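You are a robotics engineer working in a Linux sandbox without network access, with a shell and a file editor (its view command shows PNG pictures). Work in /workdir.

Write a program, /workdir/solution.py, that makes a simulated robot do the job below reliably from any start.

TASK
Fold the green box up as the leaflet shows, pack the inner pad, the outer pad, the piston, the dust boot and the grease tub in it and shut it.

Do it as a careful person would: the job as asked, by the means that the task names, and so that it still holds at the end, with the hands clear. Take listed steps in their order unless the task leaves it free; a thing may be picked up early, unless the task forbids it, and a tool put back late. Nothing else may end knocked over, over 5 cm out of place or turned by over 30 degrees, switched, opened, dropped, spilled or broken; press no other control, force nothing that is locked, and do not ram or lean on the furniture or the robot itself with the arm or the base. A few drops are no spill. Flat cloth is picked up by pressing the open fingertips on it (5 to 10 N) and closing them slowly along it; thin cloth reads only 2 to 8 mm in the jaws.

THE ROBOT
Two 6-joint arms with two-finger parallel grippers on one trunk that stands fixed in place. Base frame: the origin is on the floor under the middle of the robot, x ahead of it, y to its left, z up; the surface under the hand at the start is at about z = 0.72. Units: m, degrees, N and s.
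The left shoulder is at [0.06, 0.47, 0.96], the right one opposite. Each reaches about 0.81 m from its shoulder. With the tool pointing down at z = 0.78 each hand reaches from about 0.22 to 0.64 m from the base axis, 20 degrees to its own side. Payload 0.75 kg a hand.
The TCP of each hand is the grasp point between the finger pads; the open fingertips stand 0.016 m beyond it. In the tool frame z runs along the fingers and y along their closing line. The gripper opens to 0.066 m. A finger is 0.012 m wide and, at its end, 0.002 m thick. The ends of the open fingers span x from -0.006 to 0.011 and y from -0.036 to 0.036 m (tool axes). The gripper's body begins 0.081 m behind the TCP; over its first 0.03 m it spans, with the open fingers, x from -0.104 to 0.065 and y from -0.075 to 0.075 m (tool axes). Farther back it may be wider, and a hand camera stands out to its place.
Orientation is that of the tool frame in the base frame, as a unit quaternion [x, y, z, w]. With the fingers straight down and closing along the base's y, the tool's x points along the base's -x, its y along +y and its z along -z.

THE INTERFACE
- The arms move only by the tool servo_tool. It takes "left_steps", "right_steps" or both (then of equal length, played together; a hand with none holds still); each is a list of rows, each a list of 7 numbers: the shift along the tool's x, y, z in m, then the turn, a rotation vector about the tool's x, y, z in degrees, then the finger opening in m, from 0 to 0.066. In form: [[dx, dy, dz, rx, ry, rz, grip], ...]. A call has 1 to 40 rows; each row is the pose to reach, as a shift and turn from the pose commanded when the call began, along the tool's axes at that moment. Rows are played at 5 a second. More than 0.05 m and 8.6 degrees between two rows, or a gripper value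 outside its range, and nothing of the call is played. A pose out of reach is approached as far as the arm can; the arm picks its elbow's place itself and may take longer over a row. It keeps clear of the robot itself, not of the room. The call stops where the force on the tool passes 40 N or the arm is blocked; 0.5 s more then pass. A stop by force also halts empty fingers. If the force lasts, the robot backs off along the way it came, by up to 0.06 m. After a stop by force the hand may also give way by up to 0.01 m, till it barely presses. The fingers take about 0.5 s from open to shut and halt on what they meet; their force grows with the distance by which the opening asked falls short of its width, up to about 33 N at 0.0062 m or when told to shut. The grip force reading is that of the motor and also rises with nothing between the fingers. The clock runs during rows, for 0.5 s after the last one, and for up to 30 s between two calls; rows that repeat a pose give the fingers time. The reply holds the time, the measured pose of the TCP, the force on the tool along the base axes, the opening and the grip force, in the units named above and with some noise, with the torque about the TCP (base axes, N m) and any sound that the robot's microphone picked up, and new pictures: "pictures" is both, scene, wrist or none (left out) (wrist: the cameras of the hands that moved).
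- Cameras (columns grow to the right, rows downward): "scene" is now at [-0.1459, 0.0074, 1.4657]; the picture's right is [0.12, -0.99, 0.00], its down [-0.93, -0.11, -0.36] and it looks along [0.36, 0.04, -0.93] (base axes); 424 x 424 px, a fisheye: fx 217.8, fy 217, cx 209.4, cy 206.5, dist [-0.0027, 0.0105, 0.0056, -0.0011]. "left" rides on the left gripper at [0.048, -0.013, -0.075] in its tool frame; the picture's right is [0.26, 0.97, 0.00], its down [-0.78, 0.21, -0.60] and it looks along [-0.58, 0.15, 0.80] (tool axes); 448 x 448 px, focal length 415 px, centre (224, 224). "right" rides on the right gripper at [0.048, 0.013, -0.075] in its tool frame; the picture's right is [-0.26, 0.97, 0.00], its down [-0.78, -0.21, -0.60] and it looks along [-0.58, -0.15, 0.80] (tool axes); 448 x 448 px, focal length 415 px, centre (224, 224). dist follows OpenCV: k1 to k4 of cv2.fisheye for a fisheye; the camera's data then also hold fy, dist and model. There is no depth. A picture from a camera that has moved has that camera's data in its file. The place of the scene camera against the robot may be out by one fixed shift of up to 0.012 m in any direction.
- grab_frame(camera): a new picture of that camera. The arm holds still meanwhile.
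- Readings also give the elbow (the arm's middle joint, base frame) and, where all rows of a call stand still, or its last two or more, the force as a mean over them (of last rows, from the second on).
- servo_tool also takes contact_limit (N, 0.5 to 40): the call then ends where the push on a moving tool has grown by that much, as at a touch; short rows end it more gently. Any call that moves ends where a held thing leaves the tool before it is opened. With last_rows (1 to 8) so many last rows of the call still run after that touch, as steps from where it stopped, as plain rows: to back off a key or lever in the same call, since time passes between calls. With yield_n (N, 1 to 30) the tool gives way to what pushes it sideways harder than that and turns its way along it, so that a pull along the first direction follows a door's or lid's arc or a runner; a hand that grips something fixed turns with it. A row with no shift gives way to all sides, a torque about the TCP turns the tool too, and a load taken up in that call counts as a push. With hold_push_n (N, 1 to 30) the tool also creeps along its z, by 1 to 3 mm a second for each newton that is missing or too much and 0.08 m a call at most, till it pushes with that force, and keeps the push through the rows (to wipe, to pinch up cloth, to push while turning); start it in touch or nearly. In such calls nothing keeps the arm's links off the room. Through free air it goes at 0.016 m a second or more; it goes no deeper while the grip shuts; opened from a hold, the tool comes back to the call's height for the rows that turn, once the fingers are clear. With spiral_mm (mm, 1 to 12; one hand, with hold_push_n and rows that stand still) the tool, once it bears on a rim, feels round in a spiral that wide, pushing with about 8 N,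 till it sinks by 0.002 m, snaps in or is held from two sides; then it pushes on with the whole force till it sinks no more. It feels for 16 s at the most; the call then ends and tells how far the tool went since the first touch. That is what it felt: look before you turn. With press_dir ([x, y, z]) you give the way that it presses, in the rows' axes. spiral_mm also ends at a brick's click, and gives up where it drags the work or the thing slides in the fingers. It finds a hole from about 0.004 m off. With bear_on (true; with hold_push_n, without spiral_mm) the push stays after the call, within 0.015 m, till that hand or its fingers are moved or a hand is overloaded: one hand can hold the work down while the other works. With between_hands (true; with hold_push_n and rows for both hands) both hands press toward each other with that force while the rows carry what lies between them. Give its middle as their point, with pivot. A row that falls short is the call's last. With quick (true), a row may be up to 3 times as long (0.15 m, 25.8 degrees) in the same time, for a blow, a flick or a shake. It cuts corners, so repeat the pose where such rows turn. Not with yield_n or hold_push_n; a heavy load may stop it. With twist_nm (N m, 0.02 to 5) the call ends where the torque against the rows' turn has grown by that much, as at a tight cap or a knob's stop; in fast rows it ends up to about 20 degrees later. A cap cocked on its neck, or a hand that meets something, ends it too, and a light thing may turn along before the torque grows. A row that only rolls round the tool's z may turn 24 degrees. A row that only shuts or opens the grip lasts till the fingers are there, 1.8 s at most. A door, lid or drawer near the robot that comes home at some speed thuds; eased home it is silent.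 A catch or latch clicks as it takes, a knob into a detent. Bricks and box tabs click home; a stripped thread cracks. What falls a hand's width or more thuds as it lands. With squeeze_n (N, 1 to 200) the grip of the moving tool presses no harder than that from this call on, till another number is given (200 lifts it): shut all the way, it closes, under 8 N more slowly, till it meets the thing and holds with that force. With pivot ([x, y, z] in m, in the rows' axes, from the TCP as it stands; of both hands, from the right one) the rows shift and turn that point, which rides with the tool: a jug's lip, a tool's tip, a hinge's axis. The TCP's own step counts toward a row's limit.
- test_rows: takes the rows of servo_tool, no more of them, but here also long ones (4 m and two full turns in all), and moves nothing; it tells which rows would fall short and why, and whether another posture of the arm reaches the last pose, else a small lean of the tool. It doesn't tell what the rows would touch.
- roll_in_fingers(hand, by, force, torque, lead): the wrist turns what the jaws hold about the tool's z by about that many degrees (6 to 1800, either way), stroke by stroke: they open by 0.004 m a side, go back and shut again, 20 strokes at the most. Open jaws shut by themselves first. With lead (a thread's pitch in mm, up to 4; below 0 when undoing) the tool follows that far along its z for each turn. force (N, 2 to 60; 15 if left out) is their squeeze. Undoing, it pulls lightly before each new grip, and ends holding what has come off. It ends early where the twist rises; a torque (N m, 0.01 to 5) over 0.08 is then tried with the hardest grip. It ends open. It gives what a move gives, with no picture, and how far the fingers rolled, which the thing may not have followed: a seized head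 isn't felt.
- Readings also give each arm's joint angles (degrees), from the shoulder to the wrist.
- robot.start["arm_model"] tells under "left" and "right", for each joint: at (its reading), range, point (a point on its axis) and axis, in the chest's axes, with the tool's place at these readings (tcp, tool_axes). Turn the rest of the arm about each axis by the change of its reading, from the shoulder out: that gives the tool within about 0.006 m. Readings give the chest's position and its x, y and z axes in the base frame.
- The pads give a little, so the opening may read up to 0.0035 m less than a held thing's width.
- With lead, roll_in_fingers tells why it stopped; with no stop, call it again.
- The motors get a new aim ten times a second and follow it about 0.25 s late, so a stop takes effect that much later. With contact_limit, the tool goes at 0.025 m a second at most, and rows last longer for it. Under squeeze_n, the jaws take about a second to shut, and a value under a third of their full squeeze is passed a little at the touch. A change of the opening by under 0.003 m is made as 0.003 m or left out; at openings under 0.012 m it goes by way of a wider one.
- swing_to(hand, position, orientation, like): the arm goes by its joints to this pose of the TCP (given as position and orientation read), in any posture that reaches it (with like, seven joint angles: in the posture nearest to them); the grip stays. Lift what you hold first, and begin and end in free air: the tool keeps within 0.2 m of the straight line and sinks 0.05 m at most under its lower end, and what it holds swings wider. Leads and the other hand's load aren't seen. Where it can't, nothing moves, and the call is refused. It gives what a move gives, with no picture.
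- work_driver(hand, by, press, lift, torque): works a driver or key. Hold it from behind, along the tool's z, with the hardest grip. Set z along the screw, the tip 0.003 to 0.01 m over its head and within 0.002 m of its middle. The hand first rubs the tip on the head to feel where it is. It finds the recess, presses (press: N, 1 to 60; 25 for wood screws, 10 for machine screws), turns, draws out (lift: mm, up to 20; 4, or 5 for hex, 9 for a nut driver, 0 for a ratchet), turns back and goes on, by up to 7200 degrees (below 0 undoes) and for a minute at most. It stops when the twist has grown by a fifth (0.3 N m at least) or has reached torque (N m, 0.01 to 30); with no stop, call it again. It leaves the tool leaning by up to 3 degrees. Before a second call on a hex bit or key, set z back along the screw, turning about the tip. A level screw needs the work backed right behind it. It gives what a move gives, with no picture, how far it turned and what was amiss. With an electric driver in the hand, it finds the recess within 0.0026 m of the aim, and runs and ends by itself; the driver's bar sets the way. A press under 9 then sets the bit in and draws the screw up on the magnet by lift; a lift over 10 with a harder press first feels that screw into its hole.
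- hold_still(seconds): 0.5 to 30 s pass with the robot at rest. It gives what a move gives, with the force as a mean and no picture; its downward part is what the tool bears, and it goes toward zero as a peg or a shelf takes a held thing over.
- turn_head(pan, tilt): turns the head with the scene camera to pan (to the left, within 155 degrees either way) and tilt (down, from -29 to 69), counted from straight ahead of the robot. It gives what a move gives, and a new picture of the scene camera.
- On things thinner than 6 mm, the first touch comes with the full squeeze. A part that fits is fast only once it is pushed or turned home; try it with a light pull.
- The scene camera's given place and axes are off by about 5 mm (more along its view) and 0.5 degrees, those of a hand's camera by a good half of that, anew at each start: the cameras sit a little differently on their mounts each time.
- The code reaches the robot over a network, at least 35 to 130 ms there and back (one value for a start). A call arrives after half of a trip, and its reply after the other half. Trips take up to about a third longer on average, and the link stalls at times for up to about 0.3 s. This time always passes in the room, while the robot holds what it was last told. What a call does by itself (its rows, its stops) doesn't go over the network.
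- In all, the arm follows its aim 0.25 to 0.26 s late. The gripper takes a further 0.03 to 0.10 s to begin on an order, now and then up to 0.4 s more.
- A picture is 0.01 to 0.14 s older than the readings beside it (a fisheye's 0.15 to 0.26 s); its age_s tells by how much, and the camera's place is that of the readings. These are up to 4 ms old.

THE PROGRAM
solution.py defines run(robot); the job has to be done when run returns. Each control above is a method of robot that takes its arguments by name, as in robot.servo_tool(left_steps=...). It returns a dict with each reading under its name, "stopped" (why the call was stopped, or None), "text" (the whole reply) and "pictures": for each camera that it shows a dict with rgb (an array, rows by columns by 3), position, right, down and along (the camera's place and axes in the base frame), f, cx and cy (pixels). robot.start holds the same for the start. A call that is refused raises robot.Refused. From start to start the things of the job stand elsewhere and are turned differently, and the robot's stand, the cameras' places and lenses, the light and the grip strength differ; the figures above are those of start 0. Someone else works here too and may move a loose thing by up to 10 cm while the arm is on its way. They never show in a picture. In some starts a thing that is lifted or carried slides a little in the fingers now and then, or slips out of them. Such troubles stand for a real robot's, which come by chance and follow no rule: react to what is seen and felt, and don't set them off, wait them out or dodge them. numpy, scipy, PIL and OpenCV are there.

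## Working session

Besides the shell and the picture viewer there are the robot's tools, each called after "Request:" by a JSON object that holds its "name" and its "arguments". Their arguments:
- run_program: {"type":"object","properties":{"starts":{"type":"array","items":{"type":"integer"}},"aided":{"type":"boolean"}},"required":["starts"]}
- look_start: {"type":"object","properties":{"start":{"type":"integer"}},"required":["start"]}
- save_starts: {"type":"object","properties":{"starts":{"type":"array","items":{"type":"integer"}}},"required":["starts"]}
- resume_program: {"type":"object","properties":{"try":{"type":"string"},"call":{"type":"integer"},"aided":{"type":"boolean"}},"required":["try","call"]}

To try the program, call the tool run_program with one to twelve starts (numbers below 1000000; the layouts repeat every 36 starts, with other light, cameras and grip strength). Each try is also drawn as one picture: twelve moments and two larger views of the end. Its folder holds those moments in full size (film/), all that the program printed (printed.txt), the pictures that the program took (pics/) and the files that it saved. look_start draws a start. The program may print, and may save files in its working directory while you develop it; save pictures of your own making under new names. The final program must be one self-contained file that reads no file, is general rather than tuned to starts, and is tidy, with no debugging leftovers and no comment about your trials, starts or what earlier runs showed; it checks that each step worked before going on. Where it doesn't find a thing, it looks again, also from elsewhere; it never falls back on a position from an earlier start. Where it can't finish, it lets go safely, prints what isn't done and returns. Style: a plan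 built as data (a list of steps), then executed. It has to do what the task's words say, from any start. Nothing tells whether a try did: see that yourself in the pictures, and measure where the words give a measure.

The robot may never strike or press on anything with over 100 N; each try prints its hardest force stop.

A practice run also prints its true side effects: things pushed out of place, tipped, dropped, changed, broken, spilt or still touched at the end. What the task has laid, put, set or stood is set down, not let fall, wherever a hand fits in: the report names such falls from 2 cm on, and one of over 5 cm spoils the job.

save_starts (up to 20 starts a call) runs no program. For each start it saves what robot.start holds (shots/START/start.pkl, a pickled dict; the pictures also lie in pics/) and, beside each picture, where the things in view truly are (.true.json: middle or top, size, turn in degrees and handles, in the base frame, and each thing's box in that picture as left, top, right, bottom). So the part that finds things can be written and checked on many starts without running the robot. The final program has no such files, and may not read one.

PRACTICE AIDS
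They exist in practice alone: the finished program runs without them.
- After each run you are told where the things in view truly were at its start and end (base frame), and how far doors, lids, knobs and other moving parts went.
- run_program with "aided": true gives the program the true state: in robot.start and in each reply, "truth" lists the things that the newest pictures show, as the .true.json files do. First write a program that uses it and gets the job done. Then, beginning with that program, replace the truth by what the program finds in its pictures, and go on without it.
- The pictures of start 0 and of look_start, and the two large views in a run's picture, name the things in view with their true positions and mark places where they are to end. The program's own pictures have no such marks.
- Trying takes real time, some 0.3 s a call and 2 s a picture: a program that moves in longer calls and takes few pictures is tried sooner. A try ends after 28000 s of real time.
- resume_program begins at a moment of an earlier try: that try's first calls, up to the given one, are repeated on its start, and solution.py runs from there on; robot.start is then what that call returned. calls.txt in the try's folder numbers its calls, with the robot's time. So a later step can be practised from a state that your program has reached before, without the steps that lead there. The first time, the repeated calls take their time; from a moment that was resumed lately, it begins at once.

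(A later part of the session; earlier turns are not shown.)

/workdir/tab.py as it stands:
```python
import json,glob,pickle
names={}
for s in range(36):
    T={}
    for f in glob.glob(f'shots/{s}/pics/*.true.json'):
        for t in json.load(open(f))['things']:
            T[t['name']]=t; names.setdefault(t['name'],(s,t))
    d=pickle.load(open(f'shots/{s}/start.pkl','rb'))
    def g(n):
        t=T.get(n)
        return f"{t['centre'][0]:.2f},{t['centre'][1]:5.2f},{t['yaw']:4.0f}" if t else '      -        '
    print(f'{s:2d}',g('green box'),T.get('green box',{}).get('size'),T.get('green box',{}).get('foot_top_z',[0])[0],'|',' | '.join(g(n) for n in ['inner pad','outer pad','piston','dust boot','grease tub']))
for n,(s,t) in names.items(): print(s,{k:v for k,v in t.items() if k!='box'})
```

```bash
cd /workdir && cat src/e_fit.py src/f_rig.py
```

```text
# ---------------------------------------------------------------- the fingers in their own camera

CAMERA = {'left': frame(Rotation.from_rotvec([-31.17, -23.97, 72.38], degrees=True).as_matrix(), (.048, -.013, -.0745)),
          'right': frame(Rotation.from_rotvec([-25.65, -33.36, 100.75], degrees=True).as_matrix(), (.048, .013, -.0745))}
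TIP = vec(.003, 0, .016)
WIDE = .066


def nudge(x):
    """The small motion with shift x[:3] and rotation vector x[3:]."""
    return frame(cv2.Rodrigues(np.asarray(x[3:6], float))[0], x[:3])


def finger_corners(side, width):
    return np.array([(x, side * (width / 2 + y), z) for z, xs, ys in ((.016, (-.002, .0076), (0, .003)), (-.045, (-.025, .029), (.005, .029)))
                     for x in xs for y in ys])


def finger_mask(view, mount, width, margin=4):
    mask = np.zeros(view.light.shape, np.uint8)
    for side in (-1, 1):
        uv = view.pixels(apply(inv(mount), finger_corners(side, width)))
        cv2.fillConvexPoly(mask, cv2.convexHull(np.round(uv).astype(np.int32)), 1)
    return cv2.dilate(mask, np.ones((2 * margin + 1,) * 2)).astype(np.float32)


def find_mount(hand, views):
    """Where the camera sits on the hand, from the outline of the open fingers in its pictures."""
    rows = []
    for s in (-1, 1):
        a, b, c = vec(-1.9, s * 33, 16), vec(7.6, s * 33, 16), vec(7.6, s * 36.4, 16)
        for start, way, spread in ((a, vec(-.364, s * .102, -1), np.linspace(1.5, 30, 20)), (a, b - a, np.linspace(.2, .8, 8)),
                                   (c, vec(.204, s * .425, -1), np.linspace(1.5, 14, 12))):
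            rows += [(start + way * t, way, vec(2.5, s * 37, -5)) for t in spread]
    points, ways, middles = (np.array(column) / 1000 for column in zip(*rows))
    light = np.percentile([v.light for v in views], 75, axis=0).astype(np.float32)
    spread, x = vec(.0025, .0025, .0025, .003, .003, .003), np.zeros(6)

    def seen(P, x):
        return views[0].pixels(apply(inv(CAMERA[hand] @ nudge(x)), P))

    for reach in (35, 25, 12, 6, 3, 3):
        uv = seen(points, x)
        normal = (seen(points + .01 * ways, x) - uv)[:, ::-1] * (1, -1)
        normal *= (np.sign((normal * (uv - seen(middles, x))).sum(1)) / np.linalg.norm(normal, axis=1))[:, None]
        steps = np.arange(-reach - 2, reach + 2.1, .25)
        profile = sample(light, uv[:, None] + normal[:, None] * steps[:, None])
        dark, bright = profile[:, :-16], profile[:, 16:]
        score = (profile[:, 10:-6] - profile[:, 6:-10]) / (dark + 15) * (dark < 55) * (bright > 1.5 * dark + 8)
        slope = (profile[:, 10:-6] - profile[:, 6:-10]) * (score > .5 * score.max(1, keepdims=True))
        offset, found = steps[8:-8][slope.argmax(1)], score.max(1) > .15
        J = np.array([((seen(points, x + 1e-5 * e) - uv) * normal).sum(1) / 1e-5 for e in np.eye(6)]).T
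        x = x + robust_step(J[found], offset[found], max(.5, reach / 5), np.diag(spread ** -2), -x)[0]
    return CAMERA[hand] @ nudge(x)


def robust_step(J, error, scale, prior, pull):
    """A least squares step that discounts outliers; the prior pulls toward the step pull. Also gives the weighted normal matrix."""
    step = np.zeros(J.shape[1])
    for k in (3, 2, 1, 1, 1):
        weight = 1 / (1 + ((error - J @ step) / (k * scale)) ** 2) / (3 * scale ** 2)
        H = J.T @ (J * weight[:, None])
        step = np.linalg.solve(H + prior, J.T @ (weight * error) + prior @ pull)
    return step, H


# ---------------------------------------------------------------- fitting the box to pictures

class Fit:
    """The box's pose and fold angles, and a small correction of each camera, fitted to the edges in pictures."""

    def __init__(self, views, pose, angles=(), loose=(), box_spread=(.004, 2.), camera_spread=(.0012, .25), reaches=(12, 8, 5, 3, 3)):
        self.views, self.pose, self.angles, self.loose = views, pose.copy(), dict(angles), dict(loose)
        self.cameras = [v.pose.copy() for v in views]
        shift, yaw = box_spread
        spread = [shift, shift, .0004, .002, .002, np.radians(yaw)] + [np.radians(s) for s in self.loose.values()]
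        spread += ([camera_spread[0]] * 3 + [np.radians(camera_spread[1])] * 3) * len(views)
        prior, total = np.diag(np.array(spread) ** -2.), np.zeros(len(spread))
        first = 6 + len(self.loose)
        for reach in reaches:
            J, error = self.measure(reach, len(spread))
            step, self.information = robust_step(J, error, max(.5, reach / 4), prior, -total)
            total += step
            self.pose = self.pose @ nudge(step[:6])
            for name, change in zip(self.loose, step[6:first]):
                self.angles[name] = self.angles.get(name, 0.) + np.degrees(change)
            self.cameras = [C @ nudge(step[first + 6 * k:]) for k, C in enumerate(self.cameras)]
        self.close = np.abs(error - J @ step) < 1.2
        self.count, self.share = int(self.close.sum()), self.close.sum() / max(self.expected, 1)
        self.doubt = dict(zip(self.loose, np.degrees(np.sqrt(np.diag(np.linalg.inv(self.information + prior))[6:first]))))

    def measure(self, reach, size):
        frames = panel_frames(self.angles)
        rows, errors, self.expected = [], [], 0
        for k, (view, camera) in enumerate(zip(self.views, self.cameras)):
            T = inv(camera) @ self.pose
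            panel, P, uv, normal, beyond = visible_rim(view, T, frames)
            use = (beyond < 0) & (sample(view.hidden, uv) < .5)
            self.expected += use.sum()
            offset, found = green_edges(view, uv[use], normal[use], reach if view.dist is None else max(2, reach / 3))
            panel, P, uv, normal = (a[use][found] for a in (panel, P, uv, normal))
            G = np.stack([((view.pixels(P + 1e-5 * e) - uv) * normal).sum(1) / 1e-5 for e in np.eye(3)], 1)
            Pb, Gb = apply(inv(T), P), G @ T[:3, :3]
            J = np.zeros((len(P), size))
            J[:, :6] = np.hstack([Gb, np.cross(Pb, Gb)])
            for j, name in enumerate(self.loose):
                parent, point, axis, _ = PANELS[name]
                J[:, 6 + j] = np.cross(Pb - apply(frames[parent], point), Gb) @ (frames[parent][:3, :3] @ axis) * CARRIES[name][panel]
            column = 6 + len(self.loose) + 6 * k
            J[:, column:column + 6] = -np.hstack([G, np.cross(P, G)])
            rows.append(J)
            errors.append(offset[found])
        return np.vstack(rows), np.concatenate(errors)


def find_blank(view, table, guess=None, reach=None):
    """The flat blank's pose as one picture has it, by a search over places and turns, and how well it matches."""
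    cell = .004
    middle = vec(.4, .15) if guess is None else guess[:2, 3]
    half = int(((reach or .35) + .33) / cell)
    x, y = np.meshgrid(*[middle[k] + cell * np.arange(-half, half + 1) for k in (0, 1)])
    P = apply(inv(view.pose), np.stack([x, y, np.full(x.shape, table + CARD)], -1))
    uv = view.pixels(P)
    known = view.inside(uv) & (P[..., 2] > .02) & (sample(view.hidden, uv) < .5)
    red, blue = sample(view.rgb[..., 0], uv), sample(view.rgb[..., 2], uv)
    green = sample(view.share, uv) > .18
    evidence = (known * (green - 1. * (~green & (red > 1.25 * blue + 5)))).astype(np.float32)
    size = int(.33 / cell)
    yaw0 = 0. if guess is None else yaw_of(guess)
    best = (-np.inf, None)
    for yaw in yaw0 + (np.arange(-180, 180, 3.) if guess is None else np.arange(-9, 9.1, 1.5)):
        shape = np.zeros((2 * size + 1,) * 2, np.uint8)
        for _, _, _, outline in PANELS.values():
            cv2.fillPoly(shape, [np.round((outline @ turn(EZ, yaw)[:2, :2].T / cell + size) * 16).astype(np.int32)], 1, shift=4)
        match = cv2.matchTemplate(evidence, shape.astype(np.float32), cv2.TM_CCORR) / shape.sum()
        row, column = np.unravel_index(match.argmax(), match.shape)
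        if match[row, column] > best[0]:
            best = (match[row, column], frame(turn(EZ, yaw), (x[0, column + size], y[row + size, 0], table)))
    return best[1], best[0]


def yaw_of(T):
    return np.degrees(np.arctan2(T[1, 0], T[0, 0]))


# ---------------------------------------------------------------- the robot

TABLE = .72
STIFFNESS = vec(200, 280, 380, 40, 100, 20)
FRICTION = vec(.15, 1.1, .45, .3, .35, .25)
SAG = vec(0, 2.7, .7, 0, 0, 0)


class Trouble(Exception):
    """A step did not work."""


class Arm:
    """What is known of one arm: its readings, its last command, and how both differ from the truth."""

    def __init__(self, hand):
        self.hand = hand
        self.errors = np.zeros(15)
        self.mount = CAMERA[hand]
        self.lead = np.array([-FRICTION, FRICTION])
        self.way = np.zeros(6)
        self.q = self.goal = self.command = self.read = self.grip = self.width = None

    def true_pose(self, q, errors=None):
        e = self.errors if errors is None else errors
        return frame(p=e[6:9]) @ links(self.hand, q + np.degrees(e[:6]))[0] @ nudge(e[9:])

    def joints(self, T, like=None):
        """The joint readings at which the tool truly has the pose T."""
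        e = self.errors
        q = joints_for(self.hand, frame(p=-e[6:9]) @ T @ inv(nudge(e[9:])), like)
        return None if q is None else q - np.degrees(e[:6])

    @property
    def pose(self):
        return self.true_pose(self.q)

    @property
    def aim(self):
        return self.true_pose(self.goal)

    def push(self, q, force):
        """How far the joints must be told to go on for the fingertips to push with this force."""
        J = jacobian(self.hand, q)
        lever = links(self.hand, q)[0][:3, :3] @ TIP
        return np.degrees(J.T @ np.r_[force, np.cross(lever, force)] / STIFFNESS)

    def ahead(self, q):
        """The lead that the joints need against their sag, and against their friction the way that they go now."""
        T, points, axes = links(self.hand, q)
        sag = SAG * (np.cross(apply(T, (0, 0, -.1)) - points, EZ) * axes).sum(1)
        return sag + self.lead.mean(0) + self.way * (self.lead[1] - self.lead[0]) / 2


class Rig:
    """Moves the tools along true paths, and takes pictures."""

    def __init__(self, robot):
        self.robot = robot
        self.arm = {h: Arm(h) for h in HANDS}
        self.scene_error = np.eye(4)
        self.log = []
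        self.take(robot.start)
        for arm in self.arm.values():
            arm.command, arm.goal, arm.grip = arm.read, arm.q, arm.width

    def take(self, reply):
        self.reply = reply
        for h, arm in self.arm.items():
            q = np.delete(reply[h + '_joint angles'], 2)
            arm.read = frame(Rotation.from_quat(reply[h + '_orientation']).as_matrix(), reply[h + '_position'])
            J = jacobian(h, q)[:3]
            miss = arm.read[:3, 3] - links(h, q)[0][:3, 3]
            arm.q = q + np.degrees(J.T @ np.linalg.solve(J @ J.T + .05 * np.eye(3), miss))
            arm.width, arm.force = reply[h + '_gripper_width'], np.array(reply[h + '_contact_force'])
        self.log.append(dict(reply={k: v for k, v in reply.items() if k != 'pictures'}, n=self.robot.n, state=pickle.dumps(getattr(self, 'state', None)), scene_error=self.scene_error, arms={h: pickle.loads(pickle.dumps(vars(a))) for h, a in self.arm.items()}))  # DEV

    def swing(self, hand, T):
        arm = self.arm[hand]
        q = joints_for(hand, T)
        self.take(self.robot.swing_to(hand=hand, position=T[:3, 3].tolist(), orientation=Rotation.from_matrix(T[:3, :3]).as_quat().tolist(),
                                      like=np.insert(q, 2, 0).tolist()))
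        arm.way, arm.command, arm.goal = np.zeros(6), T, q

    def send(self, tracks, **options):
        """Plays commanded poses with openings, a list for each hand."""
        length = max(map(len, tracks.values()))
        tracks = {h: track + track[-1:] * (length - len(track)) for h, track in tracks.items()}
        done = 0
        while done < length:
            count = min(40, length - done)
            for h, track in tracks.items():
                for k in range(1, count):
                    if np.linalg.norm(rotvec(self.arm[h].command[:3, :3].T @ track[done + k][0][:3, :3])) > np.radians(100):
                        count = min(count, k)
            steps = {}
            for h, track in tracks.items():
                moves = [(inv(self.arm[h].command) @ T, grip) for T, grip in track[done:done + count]]
                steps[h + '_steps'] = [[*D[:3, 3].tolist(), *np.degrees(rotvec(D[:3, :3])).tolist(), float(grip)] for D, grip in moves]
                self.arm[h].command, self.arm[h].grip = track[done + count - 1]
            self.take(self.robot.servo_tool(**steps, **options))
            done += count
            if self.reply['stopped'] or any('out of reach' in key for key in self.reply):
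                print('stopped:', self.reply['stopped'], [v for k, v in self.reply.items() if 'out of reach' in k])  # DEV
                for h in tracks:
                    arm = self.arm[h]
                    arm.command, arm.goal, arm.way = arm.read, arm.q, np.zeros(6)
                return False
        return True

    def track(self, hand, joints, grip=None, force=None):
        """The commands that take the joints through these readings."""
        arm = self.arm[hand]
        grips = np.broadcast_to(arm.grip if grip is None else grip, len(joints))
        forces = np.broadcast_to(np.zeros(3) if force is None else force, (len(joints), 3))
        rows, last, held = [], arm.command, arm.goal.copy()
        for q, grip, force in zip(joints, grips, forces):
            moved = np.abs(q - held) > .12
            arm.way, held = np.where(moved, np.sign(q - held), arm.way), np.where(moved, q, held)
            T = links(hand, q + arm.ahead(q) + arm.push(q, force))[0]
            D = inv(last) @ T
            n = int(max(np.linalg.norm(D[:3, 3]) / .049, np.degrees(np.linalg.norm(rotvec(D[:3, :3]))) / 8.5)) + 1
            rows += [(blend(last, T, k / n), grip) for k in range(1, n + 1)]
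            last = T
        arm.goal = joints[-1]
        return rows

    def line(self, hand, poses, step=.025):
        """Joint readings along straight lines through these true poses."""
        arm = self.arm[hand]
        A, joints = arm.aim, [arm.goal]
        for B in poses:
            n = int(max(np.linalg.norm(B[:3, 3] - A[:3, 3]) / step, np.degrees(np.linalg.norm(rotvec(A[:3, :3].T @ B[:3, :3]))) / min(6.5, step * 500))) + 1
            for k in range(1, n + 1):
                joints.append(arm.joints(blend(A, B, k / n), joints[-1]))
                if slack(joints[-1]) < 1:
                    raise Trouble(f'the {hand} hand cannot reach {B[:3, 3].round(3)}')
            A = B
        return joints[1:]

    def sweep(self, hand, q):
        """Joint readings along a straight line in the joints."""
        start = self.arm[hand].goal
        poses = [links(hand, start + (q - start) * s)[0] for s in np.linspace(0, 1, 13)]
        cost = max(max(np.linalg.norm(B[:3, 3] - A[:3, 3]) / .04, np.degrees(np.linalg.norm(rotvec(A[:3, :3].T @ B[:3, :3]))) / 7.5)
                   for A, B in zip(poses, poses[1:]))
        n = int(12 * cost) + 1
        return [start + (q - start) * k / n for k in range(1, n + 1)]

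    def move(self, hand, poses, step=.025, grip=None, force=None, **options):
        poses = poses if isinstance(poses, list) else [poses]
        return self.send({hand: self.track(hand, self.line(hand, poses, step), grip, force)}, **options)

    def settle(self, hand, within=.0012, tries=3):
        """In free air: brings the joints to their goal, and learns their friction on the way."""
        arm = self.arm[hand]
        for _ in range(tries):
            miss = arm.goal - arm.q
            if np.linalg.norm(apply(arm.aim, TIP) - apply(arm.pose, TIP)) < within:
                break
            for j in np.flatnonzero(np.abs(miss) > .1):
                if arm.way[j]:
                    arm.lead[int(arm.way[j] > 0), j] += .5 * miss[j]
                arm.way[j] = np.sign(miss[j])
            self.send({hand: self.track(hand, [arm.goal])})

    def look(self, camera):
        """A new picture, with the camera where it truly is."""
        reply = self.robot.grab_frame(camera=camera)
        view = View(reply['pictures'][camera])
        if camera == 'scene':
            view.pose = view.pose @ self.scene_error
        else:
            arm = self.arm[camera]
            view.hand, view.q = camera, arm.q
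            view.pose = arm.pose @ arm.mount
            view.hidden = finger_mask(view, arm.mount, arm.width)
        self.log.append(dict(snap=camera, pic=reply['pictures'][camera], truth=reply.get('truth'), pose=view.pose, hidden=np.packbits(view.hidden > 0), q=getattr(view, 'q', None)))  # DEV
        return view


def tool_pose(tip, z, y, finger=0, width=0.):
    """The tool's pose with a fingertip (the one at +y or -y; 0 for the middle) at tip, its z as given and its y as near to y as may be."""
    z = unit(z)
    y = unit(np.asarray(y, float) - z * np.dot(y, z))
    R = np.array([np.cross(y, z), y, z]).T
    return frame(R, tip - R @ (TIP + EY * finger * width / 2))


PARK = {h: tool_pose((.33, .47 * SIDE[h], 1.03), -EZ, EY) for h in HANDS}


def calibrate(rig, views, scene, pose):
    """Finds the errors of both arms' readings, and of the scene camera's place, from pictures of the flat blank. Gives the blank's pose."""
    for h, arm in rig.arm.items():
        arm.mount = find_mount(h, [v for v in views if v.hand == h])
    spread = np.r_[np.tile(np.r_[np.radians([.8, 1, 1, 2.5, 2, 2.5]), [.004] * 3, [.004] * 3, [.006] * 3], 2), .02, .02, .05]

    def unpack(x):
        return {'left': x[:15], 'right': x[15:30]}, frame(turn(EZ, yaw_of(pose) + np.degrees(x[32])), pose[:3, 3] + (x[30], x[31], 0))

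    x, seen = np.zeros(33), []
    for rough in (True, False):
        errors, box = unpack(x)
        seen = []
        for view in views:
            arm = rig.arm[view.hand]
            view.pose, view.hidden = arm.true_pose(view.q, errors[view.hand]) @ arm.mount, finger_mask(view, arm.mount, WIDE)
            guess = find_blank(view, TABLE, box, .07)[0] if rough else box
            fit = Fit([view], guess, box_spread=(1e-5, .01), camera_spread=(.02, 4.), reaches=(24, 16, 12, 8, 5, 3, 3) if rough else (8, 5, 3, 3))
            if fit.count > 60 and fit.share > .6:
                spread_of_view = np.linalg.inv(fit.information[6:, 6:] + np.eye(6)) + np.diag([.0005 ** 2] * 3 + [.0015 ** 2] * 3)
                seen.append((view, inv(fit.cameras[0]) @ fit.pose, np.linalg.cholesky(np.linalg.inv(spread_of_view)).T))

        def misses(x):
            errors, box = unpack(x)
            out = [x / spread]
            for view, box_in_camera, weight in seen:
                arm = rig.arm[view.hand]
                D = box_in_camera @ inv(box) @ arm.true_pose(view.q, errors[view.hand]) @ arm.mount
                out.append(weight @ np.r_[D[:3, 3], cv2.Rodrigues(D[:3, :3])[0][:, 0]])
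            return np.concatenate(out)

        for scale in (100, 10, 3, 3):
            r = misses(x)
            J = np.array([(misses(x + 1e-6 * e) - r) / 1e-6 for e in np.eye(33)]).T
            w = np.r_[np.ones(33), np.repeat(1 / (1 + (r[33:].reshape(-1, 6) ** 2).mean(1) / scale ** 2), 6)]
            x = x - np.linalg.solve(J.T @ (J * w[:, None]), J.T @ (w * r))
    errors, box = unpack(x)
    for h, arm in rig.arm.items():
        arm.errors = errors[h]
    print('calibration', [v.hand[0] for v, _, _ in seen], np.sqrt((r[33:].reshape(-1, 6) ** 2).mean(1)).round(1))  # DEV
    scene.pose = scene.pose @ inv(rig.scene_error)
    given = scene.pose
    scene.pose = box @ inv(pose) @ given
    fit = Fit([scene], box, box_spread=(1e-5, .01), camera_spread=(.01, .7))
    rig.scene_error = inv(given) @ fit.cameras[0]
    scene.pose = fit.cameras[0]
    return box, {h: sum(v.hand == h for v, _, _ in seen) for h in HANDS}
```

```bash
cd /workdir && cat src/m_crease.py exp/devkit.py build.sh dev.py
```

```text
# ---------------------------------------------------------------- creasing a panel with one hand
# A crease's axes: origin on the table under the hinge, x toward the panel that stays flat, z up.
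# The inner fingertip presses that panel down while the outer one takes the other panel over.

MOST_TILT = 45.


def face_point(radius, angle):
    """A point of a folded panel's outer face, as x and z in its crease's axes."""
    c, s = np.cos(np.radians(angle)), np.sin(np.radians(angle))
    return np.stack([-radius * c - CARD / 2 * s, CARD / 2 + radius * s - CARD / 2 * c], -1)


def touching(length, angle, inset, tilt):
    """The opening at which the outer finger touches the panel, and how far its tip then is from the panel's edge."""
    c, s = np.cos(np.radians(tilt)), np.sin(np.radians(tilt))
    points = face_point(np.linspace(0, length, 97), angle) - (inset, CARD)
    across, up = points @ (-c, s), points @ (s, c)
    if up[-1] <= 0:
        return across[-1], up[-1]
    width = (across - .1 * up)[up >= 0].max()
    return width, np.hypot(across[-1] - width, up[-1])


def pinch_path(length, angle, goal):
    """One pass on a panel that stands at angle: where the inner fingertip goes, the tilts and openings, and the bend that they give."""
    tilt = -2. if angle < 20 else 3.
    inset = min(WIDE - .0045 - touching(length, angle, 0., tilt)[0], length + .008)
    width, overlap = touching(length, angle, inset, tilt)
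    path, tilts = [(tilt, width)], np.arange(-2, MOST_TILT + .1, .5)
    flatten = inset > length - .004
    for bend in np.linspace(angle, goal if flatten else min(goal, 128), 24)[1:]:
        wanted = max(min(overlap, length - .026), overlap - .0006 * (bend - angle)) if flatten else overlap
        found = np.array([touching(length, bend, inset, t) for t in tilts])
        k = np.abs(found[:, 1] - wanted).argmin()
        path.append((tilts[k], found[k, 0]))
        if tilts[k] == MOST_TILT and bend < 88:
            break
    return inset, path, bend


def jaw_pose(crease, point, tilt, width, lean, side, finger=1):
    """The tool's pose with its inner (1) or outer (-1) fingertip at a point of a crease's x and z."""
    z = turn(EY, tilt) @ turn(EX, lean) @ -EZ
    return crease @ tool_pose((point[0], 0, point[1]), z, side * turn(EY, tilt) @ EX, side * finger, width)
import pickle, base64, zlib
class Counted:
    def __init__(s, robot, n=0): s.r, s.n, s.start, s.Refused = robot, n, robot.start, robot.Refused
    def __getattr__(s, k):
        f = getattr(s.r, k)
        def g(*a, **kw):
            s.n += 1
            return f(*a, **kw)
        return g
def ckpt(rig, state, name):
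    pickle.dump(dict(n=rig.robot.n, arms={h: vars(a) for h, a in rig.arm.items()}, scene_error=rig.scene_error, state=state), open(f'ck_{name}.pkl', 'wb'))
    print('CKPT', name, 'call', rig.robot.n)
def restore(robot):
    d = pickle.loads(zlib.decompress(base64.b64decode(RESUME)))
    rig = Rig(Counted(robot, d['n']))
    for h, a in rig.arm.items(): vars(a).update(d['arms'][h])
    rig.scene_error = d['scene_error']; rig.state = d['state']
    return rig, d['state']
SHORT = {'left side': 'sideL', 'right side': 'sideR', 'front wall': 'front', 'wall top': 'top', 'inner wall': 'inner', 'back wall': 'back', 'lid': 'lid', 'lid flap': 'flap',
         'left front ear': 'fearL', 'right front ear': 'fearR', 'left back ear': 'bearL', 'right back ear': 'bearR', 'left lid wing': 'wingL', 'right lid wing': 'wingR'}
def truth_of(truth):
    A, B = {}, None
    for t in truth or []:
        if 'now' in t and t['name'][10:] in SHORT: A[SHORT[t['name'][10:]]] = t['now']
        if t['name'] == 'green box': B = t
    return A, B
def say(rig, tag, hand=None, box=None):
    A, B = truth_of(rig.reply.get('truth'))
    s = f'{rig.robot.n} {tag:10s}'
    if hand:
        a = rig.arm[hand]; tip = apply(inv(box) @ a.pose, TIP) * 1000; aim = apply(inv(box) @ a.aim, TIP) * 1000
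        s += ' tip %.0f %.0f %.1f miss %.1f %.1f %.1f' % (*tip, *(tip - aim)) + ' F %.0f %.0f %.0f' % tuple(box[:3, :3].T @ a.force) + ' w %.1f' % (a.width * 1000)
    s += ' | ' + ' '.join(f'{k} {v:.0f}' for k, v in A.items() if abs(v) > .7)
    if B: s += ' | %.0f %.0f %.0f y%.0f t%.0f' % (*np.array(B['centre']) * 1000, B['yaw'], B['tilt'])
    for k in rig.reply:
        if 'sound' in k or 'hear' in k: s += f' {k}={rig.reply[k]}'
    print(s)
def save(rig): pickle.dump(rig.log, open('log.pkl', 'wb'))
def aim_camera(rig, h, eye, target, roll):
    best = None
    for a in range(0, 360, 6):
        z = unit(np.asarray(target) - eye); y = turn(z, a) @ unit(np.cross(z, (.3, .5, .81)))
        T = frame(np.array([np.cross(y, z), y, z]).T, eye) @ inv(CAMERA[h]); q = rig.arm[h].joints(T)
        if slack(q) < 3 or q[4] < 12: continue
        c = abs(q[5] - roll) + .5 * abs(q[3])
        if best is None or c < best[0]: best = (c, q)
def go(rig, h, q, grip=None):
    if q.shape == (4, 4): q = rig.arm[h].joints(q)
    return rig.send({h: rig.track(h, rig.sweep(h, q), grip)})
def startup(robot):
    rig = Rig(Counted(robot))
    for h in HANDS: rig.swing(h, PARK[h])
    rig.take(rig.robot.turn_head(pan=10, tilt=58)); scene = View(rig.reply['pictures']['scene'])
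    B, m = find_blank(scene, TABLE); B = Fit([scene], B, box_spread=(.02, 5), camera_spread=(1e-4, .01)).pose
    views = []
    for h, spec in (('left', (((-.06, .16, .27), (0, .1), -70), ((0, .1, .3), (0, 0), 0), ((-.05, .12, .28), (0, .05), 80))),
                    ('right', (((-.02, -.2, .26), (0, -.03), -60), ((-.14, -.2, .22), (0, -.03), 0), ((-.1, -.16, .27), (0, 0), 70)))):
        for eye, tgt, roll in spec:
            q = aim_camera(rig, h, apply(B, eye), apply(B, (*tgt, 0)), roll)
            if q is None: print('no view', h, eye); continue
            go(rig, h, q); rig.send({h: rig.track(h, [q])}); views.append(rig.look(h))
        go(rig, h, PARK[h])
    box, n = calibrate(rig, views, scene, B)
    return rig, box
def refit(rig, B, h='left', angles={}, loose={}):
    v = rig.look(h); f = Fit([v], B, angles, loose, box_spread=(.006, 3.), camera_spread=(.0005, .1), reaches=(20, 12, 8, 5, 3, 3))
    return f.pose
#!/bin/bash
# build.sh exp/X.py [RUN CKPTNAME|CALL]
cd /workdir; cat src/[a-y]_*.py exp/devkit.py > solution.py
if [ -n "$2" ]; then python3 - $2 $3 >> solution.py <<'P'
import sys,glob,zlib,base64,pickle
f=glob.glob(f'/workdir/runs/{int(sys.argv[1]):03d}_*')[0]
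if sys.argv[2].isdigit() or sys.argv[2]=='last':
    L=[e for e in pickle.load(open(f+'/log.pkl','rb')) if 'reply' in e and (sys.argv[2]=='last' or e['n']<=int(sys.argv[2]))]; e=L[-1]
    b=pickle.dumps(dict(n=e['n'],arms=e['arms'],scene_error=e['scene_error'],state=pickle.loads(e['state'])))
else: b=open(f'{f}/ck_{sys.argv[2]}.pkl','rb').read()
print('RESUME =',repr(base64.b64encode(zlib.compress(b)).decode())); print('try',f.split('/')[-1],'call',pickle.loads(b)['n'],file=sys.stderr)
P
else echo 'RESUME = None' >> solution.py; fi
cat $1 >> solution.py; python3 -m py_compile solution.py
import glob,os,sys,pickle,json
_here=os.path.dirname(os.path.abspath(__file__))
for _f in sorted(glob.glob(_here+'/src/[a-y]_*.py')): exec(compile(open(_f).read(),_f,'exec'))
np.set_printoptions(precision=3,suppress=True,linewidth=170)
def load(run): return pickle.load(open(glob.glob(f"{_here}/runs/{int(run):03d}_*")[0]+"/log.pkl","rb"))
def sheet(ims,cols,path='v/a.png',scale=1.):
    ims=[cv2.resize(i,None,fx=scale,fy=scale,interpolation=cv2.INTER_CUBIC if scale>1 else cv2.INTER_AREA) for i in ims]
    H=max(i.shape[0] for i in ims); W=max(i.shape[1] for i in ims); rows=-(-len(ims)//cols)
    g=np.zeros((H*rows,W*cols,3),np.uint8)
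    for k,i in enumerate(ims): g[k//cols*H:k//cols*H+i.shape[0],k%cols*W:k%cols*W+i.shape[1]]=i
    cv2.imwrite(path,g[...,::-1])
def gam(i,g=.6): return (255*(i/255.)**g).astype(np.uint8)
def draw(view,C,B,angles={},scale=1):
    im=cv2.resize(gam(np.clip(view.rgb,0,255),.75),None,fx=scale,fy=scale,interpolation=cv2.INTER_CUBIC)
    panel,P,uv,n,beyond=visible_rim(view,inv(C)@B,panel_frames(angles))
    for (u,v),b in zip((uv+.5)*scale-.5,beyond): cv2.circle(im,(int(round(u)),int(round(v))),1 if scale>1.9 else 0,(255,0,255) if b<0 else (255,255,0),-1)
    return im
def view_of(e):
    v=View(e['pic'],e['pose']); v.hidden=np.unpackbits(e['hidden'])[:v.light.size].reshape(v.light.shape).astype(np.float32); v.hand=e['snap']; v.q=e['q']; return v
```

```bash
cd /workdir && cat exp/side7.py exp/side9.py && ls runs runs/018* && cat runs/018*/printed.txt && ls v start0/pics pics
```

```text
def run(robot):
    rig, B = restore(robot)
    try:
        L, R = 'left', 'right'
        def P(d, z, w, tilt, Y=.045, f=1):
            t = np.radians(tilt)
            return B @ tool_pose((-.1015 + d / 1000, Y, z / 1000), (np.sin(t), 0, -np.cos(t)), (1, 0, 0), f, w / 1000)
        def tell(tag):
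            A, _ = truth_of(rig.reply.get('truth')); a = rig.arm[L]
            tips = [apply(inv(B) @ a.pose, TIP + EY * s * a.width / 2) * 1000 for s in (-1, 1)]
            print(rig.robot.n, f'{tag:8s} side {A.get("sideL")} outer %.1f %.2f inner %.1f %.2f' % (tips[0][0], tips[0][2], tips[1][0], tips[1][2]), 'Fz %.0f' % a.force[2], 'g', rig.reply['left_grasp_force'], 'Ty', rig.reply['left_torque'][1], 'w %.1f' % (a.width * 1000), _ and _['centre'])
        t0, F = 2, (0, 0, -22)
        rig.move(L, P(13, 30, 66, t0), grip=WIDE); rig.move(L, P(13, 12, 66, t0)); rig.settle(L); rig.state = B = refit(rig, B)
        for end, ask in ((-18, 54), (-30, 53)):
            rig.move(L, P(13, 3, 66, t0), .004); rig.move(L, P(13, 3, 66, t0), .004, force=F); tell('press')
            rig.move(L, P(13, 3, 61, t0), .004, grip=ask / 1000, force=F); tell('squeeze')
            rig.move(L, P(13, 3, 59, end), .02, force=F); tell('lift')
            rig.move(L, P(13, 3, 66, end), .004, grip=WIDE, force=F); tell('open')
            rig.move(L, P(13, 20, 66, t0), .01)
        rig.move(L, P(13, 60, 66, 0), .01); tell('up')
        hold = lambda z: B @ tool_pose((.06, -.04, z), (.05, .45, -.92), (-1, .5, 0))
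        go(rig, R, hold(.08), 0.); rig.move(R, hold(.015)); rig.settle(R); rig.move(R, hold(.004), .004)
        rig.send({R: rig.track(R, [rig.arm[R].goal] * 2, force=(0, 0, -15))})
        Q = lambda d, z: P(d, z, 66, 5, f=-1)
        rig.move(L, [Q(-56, 40), Q(-56, 4), Q(-46, 4)], .01); tell('under')
        rig.move(L, [Q(-42, 12), Q(-36, 20)], .01); tell('40')
        def arc(phi, r):
            a = np.radians(phi)
            if phi < 90: return Q(-47.7 * np.cos(a) - 1.5, 25)
            return Q(-(r * np.cos(a) + 1.5 * np.sin(a)), 1.5 + r * np.sin(a) - 1.5 * np.cos(a))
        last = 40
        for top in (60, 90, 120, 150, 170):
            rig.move(L, [arc(p, 30) for p in range(last, top + 1, 10)], .01); tell(f'to {top}')
            last = int(top * .4 // 10 * 10)
            rig.move(L, [arc(p, 30) for p in range(top, last - 1, -10)], .015); tell('back')
        rig.take(rig.robot.hold_still(seconds=20)); tell('20s')
        rig.look(L); rig.look(R)
    finally:
        save(rig)
def run(robot):
    rig, B = restore(robot)
    try:
        L, R = 'left', 'right'
        def P(d, z, w, tilt, Y=.045, f=1):
            t = np.radians(tilt)
            return B @ tool_pose((-.1015 + d / 1000, Y, z / 1000), (np.sin(t), 0, -np.cos(t)), (1, 0, 0), f, w / 1000)
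        def tell(tag):
            A, _ = truth_of(rig.reply.get('truth')); a = rig.arm[L]
            tips = [apply(inv(B) @ a.pose, TIP + EY * s * a.width / 2) * 1000 for s in (-1, 1)]
            print(rig.robot.n, f'{tag:8s} side {A.get("sideL")} outer %.1f %.2f' % (tips[0][0], tips[0][2]), 'F %.0f %.0f %.0f' % tuple(a.force), _ and _['centre'])
        Q = lambda d, z: P(d, z, 66, 5, f=-1)
        def arc(phi, r):
            a = np.radians(phi)
            if phi <= 90: return Q(-47.7 * np.cos(a) - 1.5 * np.sin(a) + 5, 47.7 * np.sin(a) - 10)
            return Q(-(r * np.cos(a) + 1.5 * np.sin(a)), 1.5 + r * np.sin(a) - 1.5 * np.cos(a))
        last = 20
        for top in (50, 70, 90, 110, 130, 150, 170):
            rig.move(L, [arc(p, 35) for p in range(last, top + 1, 10)], .01); tell(f'to {top}')
            last = max(20, int(top * .35 // 10 * 10))
            rig.move(L, [arc(p, 35) for p in range(top, last - 1, -10)], .015); tell('back')
        rig.take(rig.robot.hold_still(seconds=20)); tell('20s')
        rig.look(L); rig.look(R)
    finally:
        save(rig)
runs:
003_start0
004_start34
005_start34
006_start34
007_start34
008_start34
009_start34
010_start34
011_start34
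012_start34
013_start34
014_start34
015_start34
016_start34
017_start34
018_start34

runs/018_start34:
calls.txt
film
film.png
log.pkl
pics
printed.txt
solution.py
70 to 50    side 37.7 outer -136.3 22.43 F -5 -0 -8 [0.421, 0.018, 0.721]
71 back     side 18.0 outer -143.5 6.02 F 1 -4 5 [0.421, 0.018, 0.721]
72 to 70    side 52.7 outer -125.9 30.33 F -15 16 3 [0.422, 0.017, 0.721]
73 back     side 25.0 outer -141.6 6.27 F 3 -4 5 [0.422, 0.017, 0.721]
74 to 90    side 79.6 outer -105.5 36.18 F -13 16 4 [0.422, 0.017, 0.721]
75 back     side 38.4 outer -136.9 14.11 F 3 -4 4 [0.422, 0.017, 0.721]
76 to 110   side 88.0 outer -98.5 33.40 F -16 14 4 [0.422, 0.017, 0.721]
77 back     side 43.5 outer -136.8 13.51 F 2 -4 4 [0.423, 0.017, 0.721]
78 to 130   side 109.9 outer -86.6 30.57 F -14 16 6 [0.423, 0.017, 0.721]
79 back     side 55.0 outer -132.4 20.00 F 3 -4 6 [0.423, 0.018, 0.721]
80 to 150   side 135.2 outer -75.2 22.85 F -9 9 10 [0.423, 0.018, 0.721]
81 back     side 68.9 outer -127.6 27.28 F 10 -14 -7 [0.423, 0.018, 0.721]
82 to 170   side 142.2 outer -71.6 19.50 F -19 20 20 [0.424, 0.017, 0.721]
83 back     side 75.7 outer -125.9 27.22 F 9 -15 -7 [0.424, 0.017, 0.721]
84 20s      side 75.7 outer -126.5 29.86 F 4 -6 -3 [0.424, 0.017, 0.721]
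pics:

start0/pics:
000_left.json
000_left.png
000_right.json
000_right.png
000_scene.json
000_scene.png

v:
a.png
b.png
```

View /workdir/start0/pics/000_scene.png

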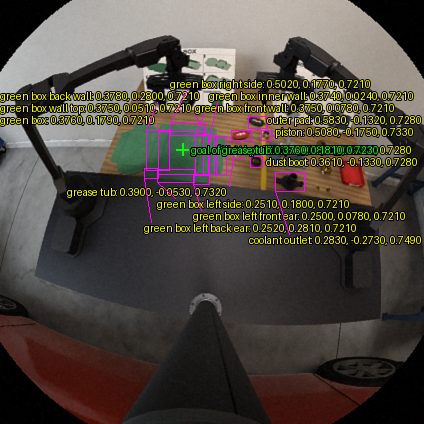

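```bash
cd /workdir && ls runs/003_start0/pics | head -50; cat runs/003_start0/calls.txt | head -40; python3 tab.py; cat top.py
```

```text
000_left.json
000_left.png
000_right.json
000_right.png
000_scene.json
000_scene.png
003_left.json
003_left.png
006_left.json
006_left.png
008_left.json
008_left.png
010_left.json
010_left.png
013_left.json
013_left.png
015_left.json
015_left.png
017_left.json
017_left.png
020_left.json
020_left.png
022_left.json
022_left.png
024_scene.json
024_scene.png
1 2.0 s servo_tool
2 4.0 s servo_tool
3 4.2 s grab_frame
4 5.8 s servo_tool
5 5.9 s grab_frame
6 7.5 s servo_tool
7 7.7 s grab_frame
8 9.5 s servo_tool
9 9.6 s grab_frame
10 11.3 s servo_tool
11 11.4 s grab_frame
12 14.0 s servo_tool
13 14.2 s grab_frame
14 15.8 s servo_tool
15 15.9 s grab_frame
16 18.2 s servo_tool
17 18.3 s grab_frame
18 20.8 s servo_tool
19 20.9 s grab_frame
20 22.9 s servo_tool
21 24.2 s turn_head
 0 0.38, 0.18,  -1 [0.203, 0.153, 0.003] 0.72 | 0.49,-0.06, 117 | 0.58,-0.13,  77 | 0.51,-0.17,  29 | 0.36,-0.13, -50 | 0.39,-0.05,-138
 1 0.31, 0.14,   7 [0.203, 0.153, 0.003] 0.72 | 0.31,-0.09,  15 | 0.41,-0.19, -22 | 0.25,-0.19,  21 | 0.42,-0.11, -74 | 0.56,-0.16, 153
 2 0.31, 0.18,  51 [0.203, 0.153, 0.003] 0.72 | 0.48,-0.07,  57 | 0.61, 0.07, 152 | 0.59,-0.08,  -5 | 0.52,-0.15, -23 | 0.53, 0.03, -35
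 3 0.46, 0.10,  -3 [0.203, 0.153, 0.003] 0.72 | 0.35,-0.16, -23 | 0.47,-0.20, -87 | 0.34,-0.24,-123 | 0.55,-0.17,  -4 | 0.63,-0.19,-150
 4 0.43, 0.20,  11 [0.203, 0.153, 0.003] 0.72 | 0.52,-0.11, 172 | 0.32,-0.06,  14 | 0.25,-0.16,-134 | 0.35,-0.13,  -7 | 0.48,-0.04,-131
 5 0.43, 0.16,   2 [0.203, 0.153, 0.003] 0.72 | 0.31,-0.03,  -6 | 0.42,-0.05, -14 | 0.25,-0.17, -22 | 0.39,-0.13, -58 | 0.60,-0.17, 155
 6 0.41, 0.10, -24 [0.203, 0.153, 0.003] 0.72 | 0.45,-0.16, 179 | 0.67,-0.18, -49 | 0.26,-0.13,  68 | 0.46,-0.24,  80 | 0.33,-0.20, 135
 7 0.31, 0.11, -12 [0.203, 0.153, 0.003] 0.72 | 0.23,-0.13,  -8 | 0.34,-0.13, 124 | 0.53,-0.19, 104 | 0.54,-0.09,  97 | 0.49, 0.01, 131
 8 0.38, 0.15, -15 [0.203, 0.153, 0.003] 0.72 | 0.30,-0.07, 125 | 0.43,-0.07,  -3 | 0.29,-0.17, 142 | 0.50,-0.16, -83 | 0.54, 0.01, 107
 9 0.37, 0.20, -15 [0.203, 0.153, 0.003] 0.72 | 0.37,-0.10,   6 | 0.52,-0.18, -45 | 0.29,-0.12, -91 | 0.56, 0.10,  62 | 0.55,-0.06, 162
10 0.35, 0.17,  -6 [0.203, 0.153, 0.003] 0.72 | 0.26,-0.06,  -1 | 0.44,-0.10, -24 | 0.27,-0.14, -77 | 0.57,-0.07, 113 | 0.33,-0.14, 104
11 0.39, 0.07, -15 [0.203, 0.153, 0.003] 0.72 | 0.28,-0.19,  72 | 0.39,-0.16, 149 | 0.55,-0.10,-109 | 0.39,-0.25, -16 | 0.54,-0.23, 165
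12 0.43, 0.17,  20 [0.203, 0.153, 0.003] 0.72 | 0.41,-0.15, -89 | 0.34,-0.20,-106 | 0.27,-0.22, -47 | 0.51,-0.09,-169 | 0.57,-0.18,  50
13 0.35, 0.21,  12 [0.203, 0.153, 0.003] 0.72 | 0.60,-0.14,  -5 | 0.45,-0.07,-172 | 0.29,-0.06, 160 | 0.35,-0.14, -97 | 0.56, 0.07, 170
14 0.34, 0.21,  23 [0.203, 0.153, 0.003] 0.72 | 0.29,-0.04, -35 | 0.27,-0.14, 151 | 0.38,-0.10,-122 | 0.52,-0.15,-156 | 0.51,-0.05,-131
15 0.38, 0.16, -31 [0.203, 0.153, 0.003] 0.72 | 0.57,-0.02, -23 | 0.57,-0.12,  74 | 0.49,-0.10, -86 | 0.37,-0.13,-113 | 0.26,-0.03, 173
16 0.40, 0.16,  23 [0.203, 0.153, 0.003] 0.72 | 0.33,-0.07, -90 | 0.55,-0.14, -56 | 0.27,-0.08, -75 | 0.46,-0.08, -53 | 0.56,-0.03, -68
17 0.43, 0.11,  -3 [0.203, 0.153, 0.003] 0.72 | 0.27,-0.05, 151 | 0.42,-0.13,  27 | 0.25,-0.16, 159 | 0.59,-0.19,  90 | 0.51,-0.15, -98
18 0.35, 0.16, -32 [0.203, 0.153, 0.003] 0.72 | 0.53,-0.20, -78 | 0.38,-0.07, -21 | 0.31,-0.17, -28 | 0.48,-0.07, -30 | 0.52, 0.03, 109
19 0.41, 0.17,  25 [0.203, 0.153, 0.003] 0.72 | 0.25,-0.07,   7 | 0.55,-0.15, 152 | 0.33,-0.10,-171 | 0.45,-0.14,-167 | 0.24,-0.15,  13
20 0.33, 0.24, -18 [0.203, 0.153, 0.003] 0.72 | 0.44,-0.14, 130 | 0.30,-0.08, 172 | 0.57,-0.11, 167 | 0.29,-0.15, -20 | 0.44,-0.04, 170
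21 0.32, 0.21,  55 [0.203, 0.153, 0.003] 0.72 | 0.43,-0.10,  59 | 0.47, 0.03,  56 | 0.34,-0.03,  12 | 0.63, 0.19,  27 | 0.65, 0.11,  -2
22 0.38, 0.10,  22 [0.203, 0.153, 0.003] 0.72 | 0.27,-0.11, -17 | 0.44,-0.17,   6 | 0.26,-0.22, -30 | 0.52,-0.09,-137 | 0.32,-0.20,  -9
23 0.39, 0.08, -11 [0.203, 0.153, 0.003] 0.72 | 0.35,-0.14,  95 | 0.54,-0.21, 165 | 0.44,-0.22,  12 | 0.59, 0.07,-144 | 0.43,-0.16,-164
24 0.40, 0.22,  28 [0.203, 0.153, 0.003] 0.72 | 0.34,-0.04,   2 | 0.49,-0.07, -98 | 0.28,-0.11, 145 | 0.60,-0.10, -71 | 0.53,-0.20, 116
25 0.35, 0.18, -13 [0.203, 0.153, 0.003] 0.72 | 0.55,-0.05, -11 | 0.40,-0.11,  25 | 0.32,-0.20, -29 | 0.28,-0.11,-139 | 0.53,-0.16,  61
26 0.41, 0.07,  20 [0.203, 0.153, 0.003] 0.72 | 0.28,-0.20,  12 | 0.42,-0.19,-144 | 0.60,-0.17,-131 | 0.52,-0.15, 152 | 0.59,-0.07, 179
27 0.45, 0.22,   2 [0.203, 0.153, 0.003] 0.72 | 0.36,-0.07,-154 | 0.57,-0.07, -42 | 0.32,-0.16,  93 | 0.56,-0.20,  82 | 0.46,-0.04,-124
28 0.43, 0.17,  21 [0.203, 0.153, 0.003] 0.72 | 0.35,-0.08,-111 | 0.27,-0.03,-103 | 0.58,-0.15, -43 | 0.40,-0.17,-171 | 0.44,-0.11, 113
29 0.34, 0.19,   8 [0.203, 0.153, 0.003] 0.72 | 0.24,-0.11,  83 | 0.59,-0.04,  14 | 0.31,-0.11,-152 | 0.50,-0.02,  70 | 0.26,-0.01,-108
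30 0.42, 0.16, -20 [0.203, 0.153, 0.003] 0.72 | 0.29,-0.03,  -2 | 0.46,-0.07,   1 | 0.32,-0.13,-126 | 0.50,-0.19, 127 | 0.58,-0.06,-117
31 0.31, 0.17,  26 [0.203, 0.153, 0.003] 0.72 | 0.52,-0.07, 132 | 0.61, 0.10, -16 | 0.45,-0.09,-106 | 0.54, 0.02,  14 | 0.59,-0.03,   7
32 0.38, 0.18,  -8 [0.203, 0.153, 0.003] 0.72 | 0.31,-0.05, 144 | 0.42,-0.03,   0 | 0.41,-0.13, 118 | 0.55,-0.12,-149 | 0.56,-0.03,  -6
33 0.46, 0.23,  27 [0.203, 0.153, 0.003] 0.72 | 0.28,-0.06, -56 | 0.62,-0.12,   5 | 0.31,-0.14, 172 | 0.49,-0.06, 131 | 0.41,-0.03, -52
34 0.42, 0.02,  -4 [0.203, 0.153, 0.003] 0.72 | 0.28,-0.14, -55 | 0.59,-0.21,-152 | 0.32,-0.27, 165 | 0.40,-0.21,  -4 | 0.61,-0.12,-122
35 0.36, 0.15,  -2 [0.203, 0.153, 0.003] 0.72 | 0.29,-0.09, -61 | 0.40,-0.20,  -1 | 0.27,-0.21,  81 | 0.52,-0.15, -49 | 0.56, 0.08, 135
0 {'name': 'green box', 'centre': [0.376, 0.179, 0.721], 'size': [0.203, 0.153, 0.003], 'yaw': -1.0, 'tilt': 0, 'foot_top_z': [0.72, 0.723]}
0 {'name': 'inner pad', 'centre': [0.486, -0.064, 0.728], 'size': [0.088, 0.042, 0.016], 'yaw': 117.0, 'tilt': 0, 'foot_top_z': [0.72, 0.736]}
0 {'name': 'green box inside', 'top': [0.376, 0.181, 0.723], 'size': [0.176, 0.116], 'yaw': -1.0}
0 {'name': 'outer pad', 'centre': [0.583, -0.132, 0.728], 'size': [0.088, 0.042, 0.016], 'yaw': 77.0, 'tilt': 0, 'foot_top_z': [0.72, 0.736]}
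0 {'name': 'piston', 'centre': [0.508, -0.175, 0.733], 'size': [0.034, 0.034, 0.026], 'yaw': 29.0, 'tilt': 0, 'foot_top_z': [0.72, 0.746]}
0 {'name': 'dust boot', 'centre': [0.361, -0.133, 0.728], 'size': [0.044, 0.042, 0.016], 'yaw': -50.0, 'tilt': 0, 'foot_top_z': [0.72, 0.736]}
0 {'name': 'grease tub', 'centre': [0.39, -0.053, 0.732], 'size': [0.036, 0.036, 0.024], 'yaw': -138.0, 'tilt': 0, 'foot_top_z': [0.72, 0.744]}
0 {'name': 'green box left side', 'centre': [0.251, 0.18, 0.721], 'moves': 'turns', 'axis': [0.01, 1.0, 0.0], 'pivot': [0.275, 0.18, 0.721], 'now': 0.0, 'shut_open': [90.0, 0.0]}
0 {'name': 'green box front wall', 'centre': [0.375, 0.078, 0.721], 'moves': 'turns', 'axis': [-1.0, 0.01, 0.0], 'pivot': [0.375, 0.102, 0.721], 'now': -0.0, 'shut_open': [90.0, 0.0]}
0 {'name': 'green box left front ear', 'centre': [0.25, 0.078, 0.721], 'handles': [[0.259, 0.055, 0.721]], 'moves': 'turns', 'axis': [-1.0, 0.01, 0.0], 'pivot': [0.249, 0.107, 0.721], 'now': -0.0, 'shut_open': [90.0, 0.0]}
0 {'name': 'green box wall top', 'centre': [0.375, 0.051, 0.721], 'moves': 'turns', 'axis': [-1.0, 0.01, 0.0], 'pivot': [0.375, 0.054, 0.721], 'now': -0.0, 'shut_open': [90.0, 0.0]}
0 {'name': 'green box inner wall', 'centre': [0.374, 0.024, 0.721], 'handles': [[0.374, 0.008, 0.721]], 'moves': 'turns', 'axis': [-1.0, 0.01, 0.0], 'pivot': [0.375, 0.047, 0.721], 'now': -0.0, 'shut_open': [90.0, 0.0]}
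0 {'name': 'green box back wall', 'centre': [0.378, 0.28, 0.721], 'moves': 'turns', 'axis': [1.0, -0.01, 0.0], 'pivot': [0.377, 0.255, 0.721], 'now': -0.0, 'shut_open': [90.0, 0.0]}
0 {'name': 'green box left back ear', 'centre': [0.252, 0.281, 0.721], 'handles': [[0.262, 0.301, 0.721]], 'moves': 'turns', 'axis': [1.0, -0.01, 0.0], 'pivot': [0.251, 0.254, 0.721], 'now': 0.0, 'shut_open': [90.0, 0.0]}
0 {'name': 'coolant outlet', 'centre': [0.283, -0.273, 0.749], 'size': [0.122, 0.068, 0.058], 'yaw': -90.0, 'tilt': 0, 'foot_top_z': [0.72, 0.778]}
0 {'name': 'green box right side', 'centre': [0.502, 0.177, 0.721], 'moves': 'turns', 'axis': [-0.01, -1.0, 0.0], 'pivot': [0.478, 0.178, 0.721], 'now': 0.0, 'shut_open': [90.0, 0.0]}
1 {'name': 'green box right front ear', 'centre': [0.449, 0.049, 0.721], 'handles': [[0.447, 0.026, 0.721]], 'moves': 'turns', 'axis': [-0.99, -0.12, 0.0], 'pivot': [0.446, 0.079, 0.721], 'now': -0.0, 'shut_open': [90.0, 0.0]}
1 {'name': 'green box right back ear', 'centre': [0.425, 0.251, 0.721], 'handles': [[0.419, 0.271, 0.721]], 'moves': 'turns', 'axis': [0.99, 0.12, 0.0], 'pivot': [0.429, 0.224, 0.721], 'now': 0.0, 'shut_open': [90.0, 0.0]}
1 {'name': 'green box right lid wing', 'centre': [0.404, 0.348, 0.721], 'handles': [[0.416, 0.361, 0.721]], 'moves': 'turns', 'axis': [0.12, -0.99, 0.0], 'pivot': [0.386, 0.343, 0.721], 'now': 0.0, 'shut_open': [90.0, 0.0]}
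1 {'name': 'leaflet', 'centre': [0.707, 0.08, 0.853], 'size': [0.42, 0.193, 0.265], 'yaw': -89.0, 'tilt': 0, 'foot_top_z': [0.72, 0.985]}
7 {'name': 'green box lid', 'centre': [0.348, 0.305, 0.721], 'moves': 'turns', 'axis': [0.98, -0.2, 0.0], 'pivot': [0.334, 0.234, 0.721], 'now': 0.0, 'shut_open': [90.0, 0.0]}
17 {'name': 'rusty thermostat', 'centre': [0.498, -0.443, 0.745], 'size': [0.052, 0.052, 0.051], 'yaw': -90.0, 'tilt': 0, 'foot_top_z': [0.72, 0.771]}
17 {'name': 'new thermostat', 'centre': [0.368, -0.443, 0.745], 'size': [0.052, 0.052, 0.051], 'yaw': -90.0, 'tilt': 0, 'foot_top_z': [0.72, 0.771]}
17 {'name': 'green box left lid wing', 'centre': [0.328, 0.314, 0.721], 'handles': [[0.315, 0.326, 0.721]], 'moves': 'turns', 'axis': [0.05, 1.0, 0.0], 'pivot': [0.346, 0.31, 0.721], 'now': 0.0, 'shut_open': [90.0, 0.0]}
from dev import *
def topdown(v, x0=.1, x1=.85, y0=-.6, y1=.7, cell=.003, z=.72):
    xs=np.arange(x1,x0,-cell); ys=np.arange(y1,y0,-cell)
    Y,X=np.meshgrid(ys,xs); P=np.stack([X,Y,np.full(X.shape,z)],-1)
    im=gam(np.clip(sample(v.rgb,v.project(P)),0,255),.8).copy()
    f=lambda x,y:(int((y1-y)/cell),int((x1-x)/cell))
    return im,f
if __name__=='__main__':
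    ims=[]
    for s in map(int,sys.argv[1:]):
        d=pickle.load(open(f'shots/{s}/start.pkl','rb')); v=View(d['pictures']['scene']); im,f=topdown(v)
        B=frame(p=(.4,.08,.72))
        for _,_,_,o in PANELS.values(): cv2.polylines(im,[np.array([f(*(p+B[:2,3])) for p in o])],True,(255,0,255))
        cv2.putText(im,str(s),(5,20),0,.7,(255,255,0),2); ims.append(im)
    sheet(ims,3)
```

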